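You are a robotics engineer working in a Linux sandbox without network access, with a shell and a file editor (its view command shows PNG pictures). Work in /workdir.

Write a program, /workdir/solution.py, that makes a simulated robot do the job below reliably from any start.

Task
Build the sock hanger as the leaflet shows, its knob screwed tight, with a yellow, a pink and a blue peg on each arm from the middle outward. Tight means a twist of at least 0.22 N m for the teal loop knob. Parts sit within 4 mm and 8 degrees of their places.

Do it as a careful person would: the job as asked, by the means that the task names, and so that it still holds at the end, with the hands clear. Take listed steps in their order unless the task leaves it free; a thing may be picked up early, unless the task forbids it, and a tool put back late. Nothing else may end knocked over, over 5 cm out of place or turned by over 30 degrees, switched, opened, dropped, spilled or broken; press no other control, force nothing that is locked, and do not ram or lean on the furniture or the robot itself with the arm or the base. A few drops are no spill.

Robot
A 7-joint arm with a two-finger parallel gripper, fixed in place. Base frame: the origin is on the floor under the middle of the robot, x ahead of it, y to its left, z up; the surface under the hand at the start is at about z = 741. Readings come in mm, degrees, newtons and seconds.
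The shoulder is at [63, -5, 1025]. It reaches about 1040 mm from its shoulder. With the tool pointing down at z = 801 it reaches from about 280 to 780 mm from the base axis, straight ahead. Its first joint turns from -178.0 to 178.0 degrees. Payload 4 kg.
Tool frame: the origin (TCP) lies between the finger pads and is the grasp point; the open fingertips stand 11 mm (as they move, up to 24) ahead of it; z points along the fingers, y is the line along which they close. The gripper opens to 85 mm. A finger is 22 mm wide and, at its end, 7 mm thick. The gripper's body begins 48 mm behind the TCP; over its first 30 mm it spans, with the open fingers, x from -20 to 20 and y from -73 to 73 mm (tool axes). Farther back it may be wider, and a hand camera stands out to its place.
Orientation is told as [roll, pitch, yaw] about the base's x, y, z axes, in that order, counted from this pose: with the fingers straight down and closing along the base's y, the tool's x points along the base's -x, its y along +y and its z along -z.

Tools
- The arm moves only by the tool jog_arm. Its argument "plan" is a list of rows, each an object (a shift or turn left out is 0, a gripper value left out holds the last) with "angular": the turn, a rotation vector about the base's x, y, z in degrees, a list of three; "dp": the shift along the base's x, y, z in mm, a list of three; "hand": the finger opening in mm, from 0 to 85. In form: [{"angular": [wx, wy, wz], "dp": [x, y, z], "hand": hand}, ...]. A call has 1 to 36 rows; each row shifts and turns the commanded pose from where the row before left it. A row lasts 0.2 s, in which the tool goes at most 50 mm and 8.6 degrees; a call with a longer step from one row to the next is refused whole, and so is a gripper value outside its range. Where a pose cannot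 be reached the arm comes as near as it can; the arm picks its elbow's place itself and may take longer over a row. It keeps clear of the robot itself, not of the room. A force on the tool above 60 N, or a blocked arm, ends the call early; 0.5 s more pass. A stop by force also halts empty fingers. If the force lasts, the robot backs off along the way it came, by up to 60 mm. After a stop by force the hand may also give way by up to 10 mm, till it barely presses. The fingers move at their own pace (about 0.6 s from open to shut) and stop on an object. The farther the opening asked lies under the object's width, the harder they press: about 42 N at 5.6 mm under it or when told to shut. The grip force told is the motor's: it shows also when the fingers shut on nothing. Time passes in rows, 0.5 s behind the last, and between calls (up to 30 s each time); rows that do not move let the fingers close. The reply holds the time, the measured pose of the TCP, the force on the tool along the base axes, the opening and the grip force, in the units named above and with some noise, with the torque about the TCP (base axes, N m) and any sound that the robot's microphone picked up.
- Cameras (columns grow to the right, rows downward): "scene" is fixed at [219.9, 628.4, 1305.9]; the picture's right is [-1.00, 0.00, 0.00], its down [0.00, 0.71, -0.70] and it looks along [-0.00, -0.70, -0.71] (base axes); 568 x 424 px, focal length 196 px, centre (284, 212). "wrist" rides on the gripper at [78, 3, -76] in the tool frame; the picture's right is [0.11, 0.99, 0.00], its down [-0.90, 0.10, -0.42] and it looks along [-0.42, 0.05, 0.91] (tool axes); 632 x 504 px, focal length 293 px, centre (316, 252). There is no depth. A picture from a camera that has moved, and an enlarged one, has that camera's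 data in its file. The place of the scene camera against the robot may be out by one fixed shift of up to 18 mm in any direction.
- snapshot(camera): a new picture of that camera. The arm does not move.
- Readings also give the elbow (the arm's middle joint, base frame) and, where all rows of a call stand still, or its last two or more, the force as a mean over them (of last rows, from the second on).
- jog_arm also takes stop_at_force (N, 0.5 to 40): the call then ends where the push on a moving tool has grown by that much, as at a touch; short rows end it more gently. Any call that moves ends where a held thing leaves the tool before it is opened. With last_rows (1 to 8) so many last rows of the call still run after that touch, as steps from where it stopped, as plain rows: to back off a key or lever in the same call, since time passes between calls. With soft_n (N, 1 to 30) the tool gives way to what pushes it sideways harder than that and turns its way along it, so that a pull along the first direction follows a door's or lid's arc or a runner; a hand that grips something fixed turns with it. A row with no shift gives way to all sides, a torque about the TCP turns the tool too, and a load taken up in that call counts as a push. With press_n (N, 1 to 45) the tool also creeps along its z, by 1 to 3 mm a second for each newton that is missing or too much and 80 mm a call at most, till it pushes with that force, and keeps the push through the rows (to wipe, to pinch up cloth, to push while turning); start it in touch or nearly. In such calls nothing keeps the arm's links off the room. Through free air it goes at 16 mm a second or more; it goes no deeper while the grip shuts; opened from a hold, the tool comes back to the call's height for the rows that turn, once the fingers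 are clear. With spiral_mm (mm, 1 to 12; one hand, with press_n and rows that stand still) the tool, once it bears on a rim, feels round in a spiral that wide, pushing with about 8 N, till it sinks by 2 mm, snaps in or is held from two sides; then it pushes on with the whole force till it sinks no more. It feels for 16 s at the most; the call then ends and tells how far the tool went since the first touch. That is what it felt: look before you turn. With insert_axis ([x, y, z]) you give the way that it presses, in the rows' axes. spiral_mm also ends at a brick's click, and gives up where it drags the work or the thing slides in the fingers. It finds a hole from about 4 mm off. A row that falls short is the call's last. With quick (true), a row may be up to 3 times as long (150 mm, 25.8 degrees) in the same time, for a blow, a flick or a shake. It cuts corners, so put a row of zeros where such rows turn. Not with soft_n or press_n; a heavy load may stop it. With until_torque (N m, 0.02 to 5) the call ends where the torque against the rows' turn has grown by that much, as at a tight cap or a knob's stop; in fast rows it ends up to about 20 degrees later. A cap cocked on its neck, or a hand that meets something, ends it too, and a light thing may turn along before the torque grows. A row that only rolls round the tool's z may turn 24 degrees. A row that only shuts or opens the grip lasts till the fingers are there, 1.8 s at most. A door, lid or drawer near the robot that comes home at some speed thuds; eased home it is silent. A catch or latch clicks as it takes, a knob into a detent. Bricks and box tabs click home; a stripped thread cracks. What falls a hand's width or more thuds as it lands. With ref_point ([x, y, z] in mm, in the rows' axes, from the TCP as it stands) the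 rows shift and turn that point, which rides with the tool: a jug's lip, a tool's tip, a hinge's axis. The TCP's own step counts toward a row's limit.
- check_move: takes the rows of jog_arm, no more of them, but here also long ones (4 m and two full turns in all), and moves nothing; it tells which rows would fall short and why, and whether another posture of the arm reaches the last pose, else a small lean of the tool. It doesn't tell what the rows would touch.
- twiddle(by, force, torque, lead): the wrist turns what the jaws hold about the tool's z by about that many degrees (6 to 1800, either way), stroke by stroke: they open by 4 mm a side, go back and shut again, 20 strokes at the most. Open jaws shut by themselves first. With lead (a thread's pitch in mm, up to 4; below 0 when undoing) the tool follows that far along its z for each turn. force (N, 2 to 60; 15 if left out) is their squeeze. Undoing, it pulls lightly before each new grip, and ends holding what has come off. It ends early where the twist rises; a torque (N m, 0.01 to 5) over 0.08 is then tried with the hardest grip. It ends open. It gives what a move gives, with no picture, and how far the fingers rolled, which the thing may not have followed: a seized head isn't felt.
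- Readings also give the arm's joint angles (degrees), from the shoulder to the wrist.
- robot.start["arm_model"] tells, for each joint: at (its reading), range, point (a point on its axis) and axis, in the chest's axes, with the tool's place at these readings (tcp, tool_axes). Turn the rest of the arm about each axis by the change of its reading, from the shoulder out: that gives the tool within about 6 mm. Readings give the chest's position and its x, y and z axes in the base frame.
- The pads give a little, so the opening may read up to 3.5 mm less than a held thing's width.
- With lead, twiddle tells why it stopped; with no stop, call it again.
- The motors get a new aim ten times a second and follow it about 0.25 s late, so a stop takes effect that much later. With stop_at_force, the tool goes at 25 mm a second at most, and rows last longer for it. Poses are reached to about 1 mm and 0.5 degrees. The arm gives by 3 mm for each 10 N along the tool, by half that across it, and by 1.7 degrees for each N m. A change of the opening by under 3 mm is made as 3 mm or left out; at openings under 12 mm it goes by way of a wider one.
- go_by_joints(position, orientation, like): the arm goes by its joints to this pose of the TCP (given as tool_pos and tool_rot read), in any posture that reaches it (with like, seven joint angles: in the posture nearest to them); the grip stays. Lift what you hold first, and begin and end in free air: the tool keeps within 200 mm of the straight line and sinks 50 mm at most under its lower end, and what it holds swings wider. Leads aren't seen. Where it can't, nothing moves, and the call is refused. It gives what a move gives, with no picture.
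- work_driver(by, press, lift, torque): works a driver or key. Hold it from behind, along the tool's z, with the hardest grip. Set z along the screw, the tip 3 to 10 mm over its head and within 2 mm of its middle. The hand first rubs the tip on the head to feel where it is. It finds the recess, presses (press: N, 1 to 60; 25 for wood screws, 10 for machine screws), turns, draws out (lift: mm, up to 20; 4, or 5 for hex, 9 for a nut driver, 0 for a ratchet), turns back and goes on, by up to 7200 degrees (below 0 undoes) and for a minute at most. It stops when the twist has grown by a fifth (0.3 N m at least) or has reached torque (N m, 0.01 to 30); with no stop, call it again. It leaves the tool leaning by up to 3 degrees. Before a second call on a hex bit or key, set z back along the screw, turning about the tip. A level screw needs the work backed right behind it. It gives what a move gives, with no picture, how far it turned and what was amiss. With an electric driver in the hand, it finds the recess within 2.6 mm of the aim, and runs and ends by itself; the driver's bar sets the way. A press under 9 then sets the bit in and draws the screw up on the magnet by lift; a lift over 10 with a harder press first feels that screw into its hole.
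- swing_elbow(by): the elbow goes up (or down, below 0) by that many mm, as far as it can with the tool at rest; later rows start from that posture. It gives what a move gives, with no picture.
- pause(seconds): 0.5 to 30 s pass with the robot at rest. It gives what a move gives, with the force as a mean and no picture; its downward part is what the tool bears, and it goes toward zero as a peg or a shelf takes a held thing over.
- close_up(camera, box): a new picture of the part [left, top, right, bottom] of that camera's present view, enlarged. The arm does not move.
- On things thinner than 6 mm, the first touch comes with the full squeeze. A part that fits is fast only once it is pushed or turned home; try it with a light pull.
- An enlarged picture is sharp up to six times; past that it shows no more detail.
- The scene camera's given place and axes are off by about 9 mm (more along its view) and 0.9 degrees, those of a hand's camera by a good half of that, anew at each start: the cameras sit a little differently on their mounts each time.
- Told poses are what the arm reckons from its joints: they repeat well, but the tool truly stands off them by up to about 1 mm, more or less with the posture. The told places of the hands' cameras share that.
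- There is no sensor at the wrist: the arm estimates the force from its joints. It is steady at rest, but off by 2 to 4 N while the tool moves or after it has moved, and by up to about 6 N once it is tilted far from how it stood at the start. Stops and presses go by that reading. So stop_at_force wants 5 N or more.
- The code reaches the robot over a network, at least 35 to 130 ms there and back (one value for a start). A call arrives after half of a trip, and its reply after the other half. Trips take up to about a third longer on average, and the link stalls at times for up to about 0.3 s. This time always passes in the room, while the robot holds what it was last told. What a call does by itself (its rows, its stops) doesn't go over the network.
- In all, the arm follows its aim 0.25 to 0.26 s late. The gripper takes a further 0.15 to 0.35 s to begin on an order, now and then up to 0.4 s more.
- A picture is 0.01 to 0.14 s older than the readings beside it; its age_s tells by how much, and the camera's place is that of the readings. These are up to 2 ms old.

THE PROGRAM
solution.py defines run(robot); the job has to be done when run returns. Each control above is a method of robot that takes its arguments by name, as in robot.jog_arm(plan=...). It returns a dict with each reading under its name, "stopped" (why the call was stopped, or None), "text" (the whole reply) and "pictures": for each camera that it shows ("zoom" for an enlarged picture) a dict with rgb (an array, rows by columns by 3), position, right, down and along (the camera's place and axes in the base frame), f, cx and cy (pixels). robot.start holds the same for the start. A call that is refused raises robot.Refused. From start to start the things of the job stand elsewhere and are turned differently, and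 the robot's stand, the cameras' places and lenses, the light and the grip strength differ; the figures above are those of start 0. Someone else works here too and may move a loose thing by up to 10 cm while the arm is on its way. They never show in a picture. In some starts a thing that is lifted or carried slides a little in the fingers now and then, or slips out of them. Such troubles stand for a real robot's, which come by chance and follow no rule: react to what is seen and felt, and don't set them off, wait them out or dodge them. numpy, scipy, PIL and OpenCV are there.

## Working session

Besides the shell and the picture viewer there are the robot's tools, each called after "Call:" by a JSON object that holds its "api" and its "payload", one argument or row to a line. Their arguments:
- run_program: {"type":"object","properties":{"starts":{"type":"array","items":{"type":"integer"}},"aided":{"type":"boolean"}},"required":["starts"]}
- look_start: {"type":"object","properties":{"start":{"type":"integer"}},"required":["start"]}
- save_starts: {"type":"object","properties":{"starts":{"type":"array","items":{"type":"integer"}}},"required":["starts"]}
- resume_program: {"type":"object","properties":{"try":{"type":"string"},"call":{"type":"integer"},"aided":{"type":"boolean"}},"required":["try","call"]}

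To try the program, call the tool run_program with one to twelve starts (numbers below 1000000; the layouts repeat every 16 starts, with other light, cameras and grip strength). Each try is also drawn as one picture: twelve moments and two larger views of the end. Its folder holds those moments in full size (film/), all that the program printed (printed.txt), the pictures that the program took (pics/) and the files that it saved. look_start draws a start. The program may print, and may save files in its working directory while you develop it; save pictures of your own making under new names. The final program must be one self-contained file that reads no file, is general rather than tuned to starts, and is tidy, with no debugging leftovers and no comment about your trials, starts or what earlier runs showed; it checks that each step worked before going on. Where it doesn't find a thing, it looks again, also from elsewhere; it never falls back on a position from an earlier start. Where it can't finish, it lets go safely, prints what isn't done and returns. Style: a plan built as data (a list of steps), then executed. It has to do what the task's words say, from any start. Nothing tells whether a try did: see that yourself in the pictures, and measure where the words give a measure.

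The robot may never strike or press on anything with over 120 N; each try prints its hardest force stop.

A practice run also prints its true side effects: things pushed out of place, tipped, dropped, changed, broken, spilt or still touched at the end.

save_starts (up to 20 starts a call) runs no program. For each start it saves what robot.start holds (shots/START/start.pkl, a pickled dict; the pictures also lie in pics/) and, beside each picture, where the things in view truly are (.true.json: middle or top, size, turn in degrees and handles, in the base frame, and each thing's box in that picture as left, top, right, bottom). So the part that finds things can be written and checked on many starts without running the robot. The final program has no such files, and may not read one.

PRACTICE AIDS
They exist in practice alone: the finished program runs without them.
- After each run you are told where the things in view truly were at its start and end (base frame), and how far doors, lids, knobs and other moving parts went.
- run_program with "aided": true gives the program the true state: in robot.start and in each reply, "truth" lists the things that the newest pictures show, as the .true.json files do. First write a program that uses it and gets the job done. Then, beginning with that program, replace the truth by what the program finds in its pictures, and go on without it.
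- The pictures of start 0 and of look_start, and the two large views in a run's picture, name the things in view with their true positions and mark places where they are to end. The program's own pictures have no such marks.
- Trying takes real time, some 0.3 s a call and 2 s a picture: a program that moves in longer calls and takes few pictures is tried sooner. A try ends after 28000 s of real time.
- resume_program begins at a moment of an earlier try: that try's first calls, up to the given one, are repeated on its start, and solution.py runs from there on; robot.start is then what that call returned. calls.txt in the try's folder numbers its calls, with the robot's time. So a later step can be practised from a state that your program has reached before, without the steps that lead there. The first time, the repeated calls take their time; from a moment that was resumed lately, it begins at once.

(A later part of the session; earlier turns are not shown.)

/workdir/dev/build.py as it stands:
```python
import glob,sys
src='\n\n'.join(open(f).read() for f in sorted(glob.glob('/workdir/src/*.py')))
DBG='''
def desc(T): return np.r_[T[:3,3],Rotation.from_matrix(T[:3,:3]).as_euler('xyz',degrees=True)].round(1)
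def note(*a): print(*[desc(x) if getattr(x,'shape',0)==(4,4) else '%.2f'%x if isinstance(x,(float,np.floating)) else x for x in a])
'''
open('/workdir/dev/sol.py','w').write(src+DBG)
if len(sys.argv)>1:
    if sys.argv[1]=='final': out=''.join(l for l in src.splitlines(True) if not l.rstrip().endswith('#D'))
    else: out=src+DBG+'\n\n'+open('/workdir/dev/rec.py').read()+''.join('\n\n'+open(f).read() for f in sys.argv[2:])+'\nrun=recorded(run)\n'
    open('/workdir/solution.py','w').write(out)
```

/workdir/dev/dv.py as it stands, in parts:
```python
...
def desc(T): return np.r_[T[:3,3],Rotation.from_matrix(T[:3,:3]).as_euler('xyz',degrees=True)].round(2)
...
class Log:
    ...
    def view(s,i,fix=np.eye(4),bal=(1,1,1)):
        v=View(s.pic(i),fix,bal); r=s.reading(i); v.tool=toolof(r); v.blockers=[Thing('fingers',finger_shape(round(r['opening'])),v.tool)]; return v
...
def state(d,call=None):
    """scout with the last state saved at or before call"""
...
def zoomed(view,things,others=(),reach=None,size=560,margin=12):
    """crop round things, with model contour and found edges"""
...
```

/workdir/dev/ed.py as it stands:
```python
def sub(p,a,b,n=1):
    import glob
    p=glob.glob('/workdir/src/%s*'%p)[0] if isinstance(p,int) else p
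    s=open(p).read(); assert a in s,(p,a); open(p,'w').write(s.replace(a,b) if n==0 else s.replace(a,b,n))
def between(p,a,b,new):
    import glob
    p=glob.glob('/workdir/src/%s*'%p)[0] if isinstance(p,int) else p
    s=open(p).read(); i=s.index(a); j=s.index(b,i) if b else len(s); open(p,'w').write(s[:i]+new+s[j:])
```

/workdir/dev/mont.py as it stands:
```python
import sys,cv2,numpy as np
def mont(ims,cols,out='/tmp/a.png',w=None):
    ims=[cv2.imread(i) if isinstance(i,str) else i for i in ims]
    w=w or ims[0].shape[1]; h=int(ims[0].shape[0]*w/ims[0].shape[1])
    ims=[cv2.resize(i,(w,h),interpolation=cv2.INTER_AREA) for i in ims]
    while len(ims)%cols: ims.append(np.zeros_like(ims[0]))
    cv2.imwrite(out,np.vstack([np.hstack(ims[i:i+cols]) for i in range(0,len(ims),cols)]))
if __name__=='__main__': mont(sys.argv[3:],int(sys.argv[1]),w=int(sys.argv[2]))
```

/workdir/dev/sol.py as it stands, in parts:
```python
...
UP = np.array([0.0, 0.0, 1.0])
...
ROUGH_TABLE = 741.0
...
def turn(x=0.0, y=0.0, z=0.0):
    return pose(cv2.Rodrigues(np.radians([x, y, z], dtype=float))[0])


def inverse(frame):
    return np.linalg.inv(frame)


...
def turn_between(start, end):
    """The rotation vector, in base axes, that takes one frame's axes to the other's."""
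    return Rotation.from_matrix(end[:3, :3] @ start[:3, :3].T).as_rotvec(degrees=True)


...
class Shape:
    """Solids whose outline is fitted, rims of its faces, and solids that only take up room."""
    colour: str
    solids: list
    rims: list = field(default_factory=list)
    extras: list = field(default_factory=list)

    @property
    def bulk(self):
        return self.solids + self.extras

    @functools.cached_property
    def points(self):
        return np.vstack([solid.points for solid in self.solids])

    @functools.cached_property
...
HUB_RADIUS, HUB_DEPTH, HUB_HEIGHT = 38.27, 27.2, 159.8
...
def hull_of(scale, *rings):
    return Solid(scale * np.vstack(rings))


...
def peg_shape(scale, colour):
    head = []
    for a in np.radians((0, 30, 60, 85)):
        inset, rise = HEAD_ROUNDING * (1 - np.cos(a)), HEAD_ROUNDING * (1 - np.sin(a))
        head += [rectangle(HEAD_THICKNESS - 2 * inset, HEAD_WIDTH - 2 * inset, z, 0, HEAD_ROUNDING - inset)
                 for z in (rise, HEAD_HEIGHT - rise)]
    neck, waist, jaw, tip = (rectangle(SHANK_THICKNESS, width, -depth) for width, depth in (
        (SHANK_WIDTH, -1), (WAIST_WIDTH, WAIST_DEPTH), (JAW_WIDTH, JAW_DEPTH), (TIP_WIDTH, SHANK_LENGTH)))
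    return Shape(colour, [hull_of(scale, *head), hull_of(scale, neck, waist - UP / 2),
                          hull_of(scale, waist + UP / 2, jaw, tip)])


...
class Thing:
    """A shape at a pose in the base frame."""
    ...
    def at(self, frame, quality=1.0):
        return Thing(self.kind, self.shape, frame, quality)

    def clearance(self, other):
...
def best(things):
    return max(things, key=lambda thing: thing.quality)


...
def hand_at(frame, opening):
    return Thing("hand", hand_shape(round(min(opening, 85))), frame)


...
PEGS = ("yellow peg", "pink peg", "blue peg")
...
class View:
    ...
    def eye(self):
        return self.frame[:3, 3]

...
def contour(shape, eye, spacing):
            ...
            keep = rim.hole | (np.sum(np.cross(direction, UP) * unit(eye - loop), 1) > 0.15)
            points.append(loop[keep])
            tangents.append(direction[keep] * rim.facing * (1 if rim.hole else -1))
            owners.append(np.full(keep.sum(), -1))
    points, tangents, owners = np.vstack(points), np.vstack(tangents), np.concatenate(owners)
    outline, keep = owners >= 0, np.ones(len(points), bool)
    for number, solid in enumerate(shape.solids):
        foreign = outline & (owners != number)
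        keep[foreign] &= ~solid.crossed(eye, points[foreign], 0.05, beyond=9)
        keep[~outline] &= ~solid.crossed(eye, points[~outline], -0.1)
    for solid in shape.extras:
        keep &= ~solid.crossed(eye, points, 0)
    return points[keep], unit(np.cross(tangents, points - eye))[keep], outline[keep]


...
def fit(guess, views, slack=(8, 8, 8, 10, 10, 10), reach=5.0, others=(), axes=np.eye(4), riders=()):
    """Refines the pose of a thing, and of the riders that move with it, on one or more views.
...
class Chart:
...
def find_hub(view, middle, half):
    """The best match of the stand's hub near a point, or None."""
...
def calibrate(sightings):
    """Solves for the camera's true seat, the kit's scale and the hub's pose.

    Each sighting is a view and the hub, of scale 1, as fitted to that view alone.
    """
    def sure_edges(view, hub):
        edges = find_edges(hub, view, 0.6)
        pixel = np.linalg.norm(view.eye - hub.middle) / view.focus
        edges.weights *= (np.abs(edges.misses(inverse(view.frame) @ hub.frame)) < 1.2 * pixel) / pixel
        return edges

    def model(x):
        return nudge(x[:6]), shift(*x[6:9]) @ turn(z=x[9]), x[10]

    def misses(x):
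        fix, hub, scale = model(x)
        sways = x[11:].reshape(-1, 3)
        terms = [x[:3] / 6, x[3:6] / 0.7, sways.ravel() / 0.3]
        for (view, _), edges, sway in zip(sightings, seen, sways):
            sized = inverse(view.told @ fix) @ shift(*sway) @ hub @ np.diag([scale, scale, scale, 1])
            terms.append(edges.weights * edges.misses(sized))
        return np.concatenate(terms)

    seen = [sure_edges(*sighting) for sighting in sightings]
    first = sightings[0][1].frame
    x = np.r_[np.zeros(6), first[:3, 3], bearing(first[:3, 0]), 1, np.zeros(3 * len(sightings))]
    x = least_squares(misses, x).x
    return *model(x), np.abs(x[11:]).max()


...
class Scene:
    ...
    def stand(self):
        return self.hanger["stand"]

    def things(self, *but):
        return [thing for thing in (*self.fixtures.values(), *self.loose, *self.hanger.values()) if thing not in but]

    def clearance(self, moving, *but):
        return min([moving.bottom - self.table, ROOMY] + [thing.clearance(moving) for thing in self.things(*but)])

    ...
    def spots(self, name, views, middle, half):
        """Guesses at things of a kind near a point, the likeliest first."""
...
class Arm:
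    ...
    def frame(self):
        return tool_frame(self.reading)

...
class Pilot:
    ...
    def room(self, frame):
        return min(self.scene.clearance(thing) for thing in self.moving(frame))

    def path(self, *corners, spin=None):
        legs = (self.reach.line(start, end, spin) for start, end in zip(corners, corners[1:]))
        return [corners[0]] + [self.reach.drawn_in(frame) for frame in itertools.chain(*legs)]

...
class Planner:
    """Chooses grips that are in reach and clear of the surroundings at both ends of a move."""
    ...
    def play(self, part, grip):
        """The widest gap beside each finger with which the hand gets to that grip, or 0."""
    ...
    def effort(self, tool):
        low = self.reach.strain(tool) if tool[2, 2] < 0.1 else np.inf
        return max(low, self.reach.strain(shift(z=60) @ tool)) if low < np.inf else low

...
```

View /tmp/m.png

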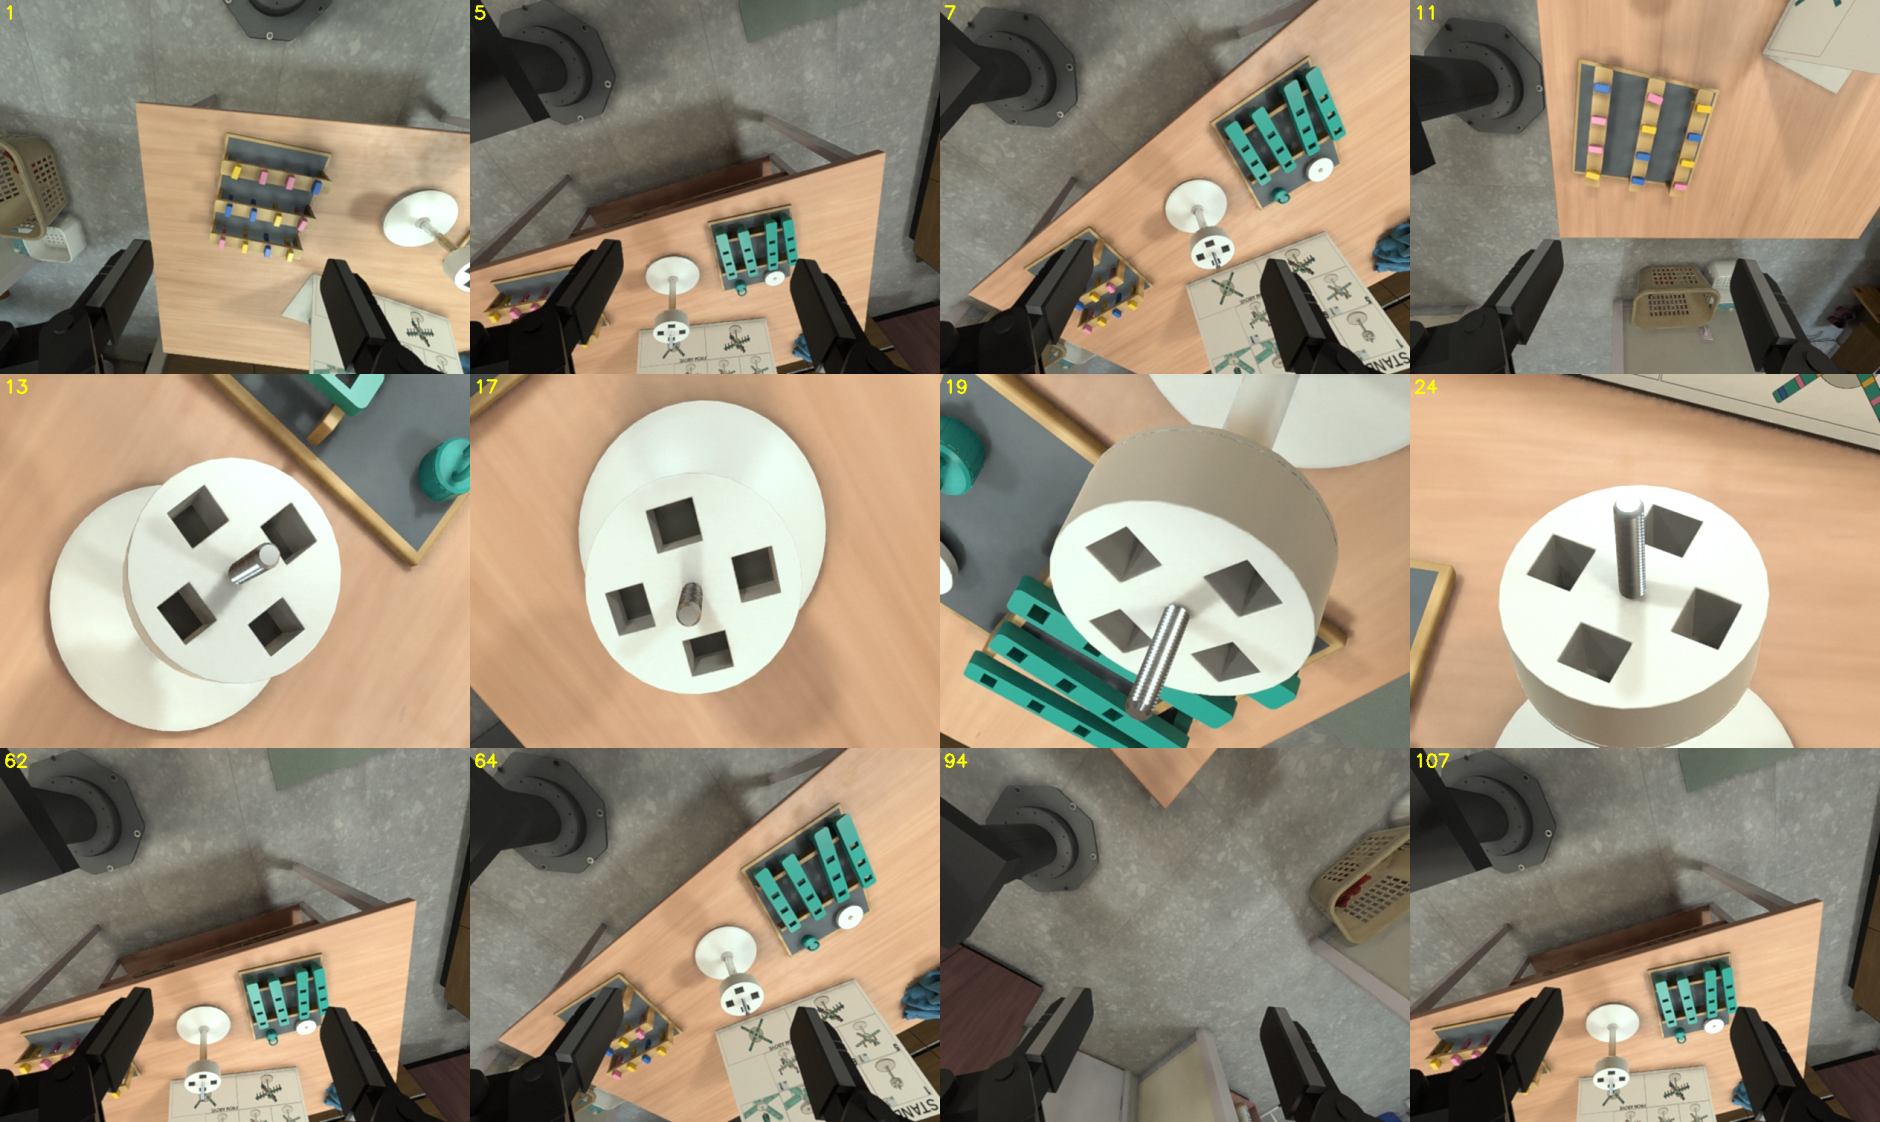

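```bash
cd /workdir && cat > dev/t27.py <<'E'
from dv import *
S=state('016_start4',136); L=S.L; sc=S.scene; print(desc(sc.stand.frame),S.arm.balance)
ov=[L.view(i) for i in (5,7,9,11)]; cl=[L.view(i) for i in (13,15,17,19,21,24,27)]
sg=[(v,find_hub(v,(*v.eye[:2],ROUGH_TABLE+HUB_HEIGHT),330)) for v in ov]
top=best(h for _,h in sg if h).frame[:3,3]
sg+=[(v,find_hub(v,top,70)) for v in cl]
for v,h in sg: print(h and (desc(h.frame),h.quality))
sg=[p for p in sg if p[1]]
for n in range(5,len(sg)+1):
    f,h,s,sw=calibrate(sg[:n]); print(n,desc(f),desc(h),s,sw)
sc.loose=[t for t in sc.loose if t.kind in PEGS]; del sc.fixtures['tray']
for i in (5,7,9,62,64,66):
    v=S.v(i); g=sc.spots('arm',[v],v.eye,380)[:12]; print(i,[(round(float(x.quality),2),round(float(fit(x,[v]).quality),2)) for x in g])
E
python3 dev/t27.py
```

```text
[627.01 325.85 910.31   0.     0.    69.6 ] [1.01 0.98 1.02]
None
(array([630.33, 322.74, 915.76,  -0.21,  -0.02,  69.26]), np.float32(0.97509724))
(array([627.79, 321.11, 918.85,   0.25,   0.05,  69.66]), np.float32(0.9745645))
None
(array([629.97, 319.5 , 915.91,   0.42,   0.29,  69.63]), np.float32(0.9892975))
(array([626.81, 323.83, 919.41,   0.2 ,  -0.13,  69.53]), np.float32(0.9891665))
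(array([625.24, 321.32, 917.26,  -0.05,   0.37,  69.51]), np.float32(0.83891267))
(array([624.85, 323.15, 918.59,   0.1 ,   0.2 ,  69.53]), np.float32(0.9741957))
(array([619.93, 324.15, 915.9 ,  -0.14,   0.21, -20.45]), np.float32(0.9779934))
(array([618.5 , 324.23, 911.82,  -0.11,   0.1 ,  69.49]), np.float32(0.96924436))
(array([623.18, 324.99, 918.38,  -0.06,  -0.08,  69.7 ]), np.float32(0.97850096))
5 [-1.79 -7.82  3.49 -0.17  0.26 -0.02] [626.8  325.75 910.36   0.     0.    69.64] 1.005142684409523 0.377490509925906
6 [-1.12 -7.89  3.41 -0.23  0.2  -0.15] [627.08 325.76 910.5    0.     0.    69.74] 1.0051129823709168 0.6041457323302079
7 [ 13.54 -76.19 220.47 -18.76  17.76  13.39] [625.18 321.21 907.26   0.     0.    31.03] 0.03494505351152692 51.68344751293623
8 [ 12.43 -68.63 214.04 -18.58  17.79  13.62] [623.92 317.82 916.94   0.     0.    38.8 ] 0.03431582567830461 52.37151971922398
9 [ 11.67 -69.39 217.62 -18.06  19.21  14.01] [625.06 320.01 915.52   0.     0.    37.67] 0.02930020670619234 53.86957343468315
5 [(0.42, 0.19), (0.4, 0.19), (0.34, 0.24), (0.33, 0.15), (0.32, 0.22), (0.32, 0.28), (0.31, 0.21), (0.31, 0.09), (0.28, 0.17), (0.28, 0.19), (0.28, 0.09), (0.28, 0.15)]
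7 [(0.55, 0.62), (0.53, 0.45), (0.53, 0.38), (0.52, 0.54), (0.51, 0.5), (0.5, 0.45), (0.5, 0.49), (0.5, 0.54), (0.5, 0.59), (0.49, 0.48), (0.49, 0.65), (0.49, 0.57)]
9 [(0.35, 0.13), (0.34, 0.12), (0.32, 0.17), (0.32, 0.29), (0.31, 0.17), (0.31, 0.09), (0.29, 0.2), (0.27, 0.34), (0.27, 0.28), (0.25, 0.33)]
62 [(0.38, 0.16), (0.37, 0.2), (0.33, 0.23), (0.31, 0.13), (0.31, 0.32), (0.31, 0.14), (0.3, 0.37), (0.29, 0.18), (0.28, 0.23), (0.27, 0.22), (0.27, 0.17), (0.27, 0.2)]
64 [(0.55, 0.65), (0.54, 0.56), (0.52, 0.56), (0.52, 0.49), (0.51, 0.42), (0.49, 0.39), (0.49, 0.5), (0.49, 0.32), (0.49, 0.54), (0.49, 0.4), (0.49, 0.45), (0.49, 0.52)]
66 [(0.36, 0.13), (0.34, 0.1), (0.33, 0.21), (0.32, 0.26), (0.31, 0.14), (0.29, 0.22), (0.26, 0.35), (0.25, 0.3), (0.25, 0.33)]
```

```bash
cd /workdir && cat > dev/t27.py <<'E'
from dv import *
S=state('016_start4',301); sc=S.scene; P=Planner(S.arm.reach,sc)
print([(t.kind,desc(t.frame)) for t in sc.loose if t.kind not in PEGS])
k=[t for t in sc.loose if t.kind=='knob'][0]
for g in sc.kinds['knob'].grips:
    tool=k.frame@g.frame
    if P.effort(tool)<1.5: 
        h=hand_at(tool,g.width); print(desc(tool),round(P.effort(tool),2),P.play(k,g),{t.kind:round(t.clearance(h),1) for t in sc.things(k) if t.clearance(h)<10},k.clearance(hand_at(tool,g.width+14)))
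E
python3 dev/t27.py | head -20; sed -n '/SAVED cover/,/SAVED knob/p' runs/016_start4/out.txt | cut -c1-170 | tail -12;  grep -A8 -m1 "SAVED knob" runs/016_start4/out.txt | cut -c1-170
```

```text
[('knob', array([728.31, 494.8 , 757.37,   0.44,   0.72, -88.87]))]
[716.61 497.3  784.41 179.01  35.24 165.55] 0.71 0 {'tray': np.float64(-0.0), 'arm': np.float64(-11.1)} 7.029601158127008
[ 716.61  497.3   784.41 -179.01  -35.24  -14.45] 0.71 0 {'tray': np.float64(-0.0), 'arm': np.float64(-11.1)} 7.029601158127008
[715.07 497.69 783.31 178.85  45.24 165.31] 0.01 0 {'tray': np.float64(-4.1), 'arm': np.float64(-6.9)} 7.012764577168284
[ 715.07  497.69  783.31 -178.85  -45.24  -14.69] 0.01 0 {'tray': np.float64(-0.0), 'arm': np.float64(-8.7)} 7.012764577168287
[714.02 497.97 781.89 178.65  53.23 165.04] 0.0 0 {'tray': np.float64(-4.8), 'arm': np.float64(5.5)} 7.029601158126997
[ 714.02  497.97  781.89 -178.65  -53.23  -14.96] 0.0 0 {'tray': np.float64(-0.0), 'arm': np.float64(-9.9)} 7.029601158126994
[ 716.27  494.22  784.37  179.12   35.44 -179.39] 0.0 0 {'tray': np.float64(-0.0), 'arm': np.float64(-18.0)} 6.985631449572381
[ 716.27  494.22  784.37 -179.12  -35.44    0.61] 0.0 0 {'tray': np.float64(-0.0), 'arm': np.float64(-18.0)} 6.985631449572381
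[ 714.68  494.21  783.26  178.97   45.44 -179.61] 0.0 0 {'tray': np.float64(-4.2), 'arm': np.float64(-8.1)} 6.994261104147423
[ 714.68  494.21  783.26 -178.97  -45.44    0.39] 0.0 0 {'tray': np.float64(-0.0), 'arm': np.float64(-14.9)} 6.994261104147423
[ 713.6   494.2   781.84  178.79   53.44 -179.85] 0.04 0 {'tray': np.float64(-4.8), 'arm': np.float64(1.7)} 6.971469465722922
[ 713.6   494.2   781.84 -178.79  -53.44    0.15] 0.04 0 {'tray': np.float64(0.0), 'arm': np.float64(-19.3)} 6.971469465722922
[ 723.43  493.08  786.74  179.36   24.61 -164.14] 0.3 0 {'tray': np.float64(1.7), 'arm': np.float64(-50.6)} 7.029601158126965
[ 723.43  493.08  786.74 -179.36  -24.61   15.86] 0.16 0 {'tray': np.float64(1.7), 'arm': np.float64(-50.6)} 7.029601158126962
[ 716.73  491.17  784.34  179.29   35.61 -164.29] 0.07 0 {'tray': np.float64(-0.0), 'arm': np.float64(-27.1)} 7.029601158126983
[ 716.73  491.17  784.34 -179.29  -35.61   15.71] 0.07 0 {'tray': np.float64(-0.0), 'arm': np.float64(-27.1)} 7.0296011581269795
[ 715.21  490.74  783.22  179.17   45.61 -164.47] 0.55 0 {'tray': np.float64(-8.5), 'arm': np.float64(-7.6)} 7.012764577168262
[ 715.21  490.74  783.22 -179.17  -45.61   15.53] 0.55 0 {'tray': np.float64(0.0), 'arm': np.float64(-15.3)} 7.012764577168262
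[ 714.17  490.45  781.8   179.02   53.61 -164.66] 0.91 0 {'tray': np.float64(-20.9), 'arm': np.float64(-2.2)} 7.029601158126994
[256]   lifted 56.00 [-0.23  1.72 -0.16] None
[259]   hanger [-0.8  0.3  0.   0.   0.   0.1] 0.99
[261]   held [-1.  -1.  -0.6 -0.4  0.7  0.1] 0.89 56.00
[261]   host [ 0.3  0.1 -0.   0.   0.   0. ] 1.00
[263]   held [ 0.  -0.  -0.1  0.  -0.2  0. ] 0.91 56.00
[263]   host [-0.   0.2 -0.   0.   0.   0. ] 0.99
[265]   at 24.05 [ 0.2 -0.2 24.5  0.1  0.3  0. ] [-0.01  0.43  0.65] False None
[266]   at 20.05 [-0.3 -0.  20.3 -0.2 -0.3  0. ] [-0.17 -0.12  0.55] False None
[267]   at 15.05 [-0.5  0.5 15.3  0.1  0.4 -0. ] [ 1.25 -1.32  0.29] False None
[268]   at 1 [ 0.2 -0.5  2.1 -0.1  0.  -0.1] [ 0.1  -0.43  3.85] False None
[271]   seated cover [ 0.5  0.7  3.2 -0.7  0.9 30.4] 0.95 3.33 1.13
[271] SAVED knob
[271] SAVED knob
[271] Trying again to set the knob on the stud, as the part is out of the hand's reach.
[274]   hanger [-0.2 -0.3  0.   0.   0.  -0. ] 0.99
[281] SAVED knob
[281] Trying again to set the knob on the stud, as the part is out of the hand's reach.
[284]   hanger [0.3 0.7 0.  0.  0.  0.1] 0.96
[291] SAVED knob
[291] Trying again to set the knob on the stud, as the part is out of the hand's reach.
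[294]   hanger [0.5 0.6 0.  0.  0.  0. ] 0.98
```

```bash
cd /workdir && python3 - <<'E'
import sys; sys.path.insert(0,'dev')
from ed import *
# distinct outlines for the peg
sub(10,'''    """Solids whose outline is fitted, rims of its faces, and solids that only take up room."""''','''    """Solids whose outline is fitted, rims of its faces, and solids that only take up room.

    If distinct, each solid's outline also counts where another of them lies behind it.
    """''')
sub(10,'''    extras: list = field(default_factory=list)
''','''    extras: list = field(default_factory=list)
    distinct: bool = False
''')
sub(10,'hull_of(scale, waist + UP / 2, jaw, tip)])','hull_of(scale, waist + UP / 2, jaw, tip)], distinct=True)')
sub(20,'0.05, beyond=9)','0.05, beyond=1.03 if shape.distinct else 9)')
# calibration with the hub's symmetry
sub(25,'''    def sure_edges(view, hub):
''','''    def sure_edges(view, hub):
        hub = hub.at(hub.frame @ turn(z=90 * round(turn_between(hub.frame, first)[2] / 90)))
''')
sub(25,'''    seen = [sure_edges(*sighting) for sighting in sightings]
    first = sightings[0][1].frame
''','''    first = sightings[0][1].frame
    seen = [sure_edges(*sighting) for sighting in sightings]
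''')
E
cat > dev/t28.py <<'E'
from dv import *
cases=[]; ims=[]
for d,calls,name in (('016_start0',(257,259,285,287,404,429,471,506),'yellow'),('016_start0',(533,561),'pink')):
    S=state(d,257); s=S.scene.scale
    G=[x for x in S.scene.kinds['yellow peg'].grips if x.cost==0][0]
    for i in calls:
        v=S.v(i); t=Thing('p',peg_shape(s,name),v.tool@inverse(G.frame))
        r=fit(t,[v],(2,.7,.1,2,2,.5),2,(),v.tool); r2=fit(t,[v],(2,.7,3,2,2,.5),2,(),v.tool)
        print(i,desc(inverse(t.frame)@r.frame),r.quality.round(2),desc(inverse(t.frame)@r2.frame),r2.quality.round(2))
        if i in(257,287,429,533,561,506): ims.append(zoomed(v,[r],reach=1,size=640))
mont(ims,3,'/tmp/m.png',640)
E
python3 dev/t28.py
```

```text
257 [ 0.45  0.56  0.01 -0.69  0.75  0.18] 0.92 [ 0.28 -0.1   0.82 -0.35  0.61  0.17] 0.9
259 [ 0.44  0.43  0.01 -0.47  0.76  0.2 ] 0.88 [ 0.26 -0.35  0.89 -0.02  0.61  0.18] 0.88
285 [ 0.64 -0.48  0.01 -0.46  1.12  0.12] 0.82 [ 0.61 -0.64  0.23 -0.39  1.1   0.11] 0.84
287 [ 0.79 -0.76 -0.01 -0.36  1.25  0.06] 0.82 [ 0.83 -0.57 -0.3  -0.44  1.29  0.07] 0.79
404 [ 0.44  0.37  0.   -0.72  0.42 -0.12] 0.67 [ 0.41  0.21  0.22 -0.65  0.46 -0.07] 0.65
429 [ 0.7   0.91  0.   -0.3   2.06  0.09] 0.83 [ 0.57  0.37  0.69 -0.05  1.97  0.11] 0.88
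471 [ 0.68  0.94  0.01 -0.68  0.95  0.04] 0.89 [ 0.57  0.47  0.61 -0.47  0.87  0.08] 0.89
506 [ 0.47 -0.13 -0.01 -0.78  0.02 -0.02] 0.78 [ 0.52  0.05 -0.22 -0.87  0.08  0.01] 0.78
533 [ 0.64  0.31  0.01  0.49 -0.04 -0.22] 0.67 [ 0.44 -0.71  1.17  0.9  -0.02 -0.11] 0.63
561 [ 0.47 -0.56 -0.   -0.06  0.88  0.07] 0.82 [ 0.48 -0.49 -0.08 -0.09  0.89  0.07] 0.82
```

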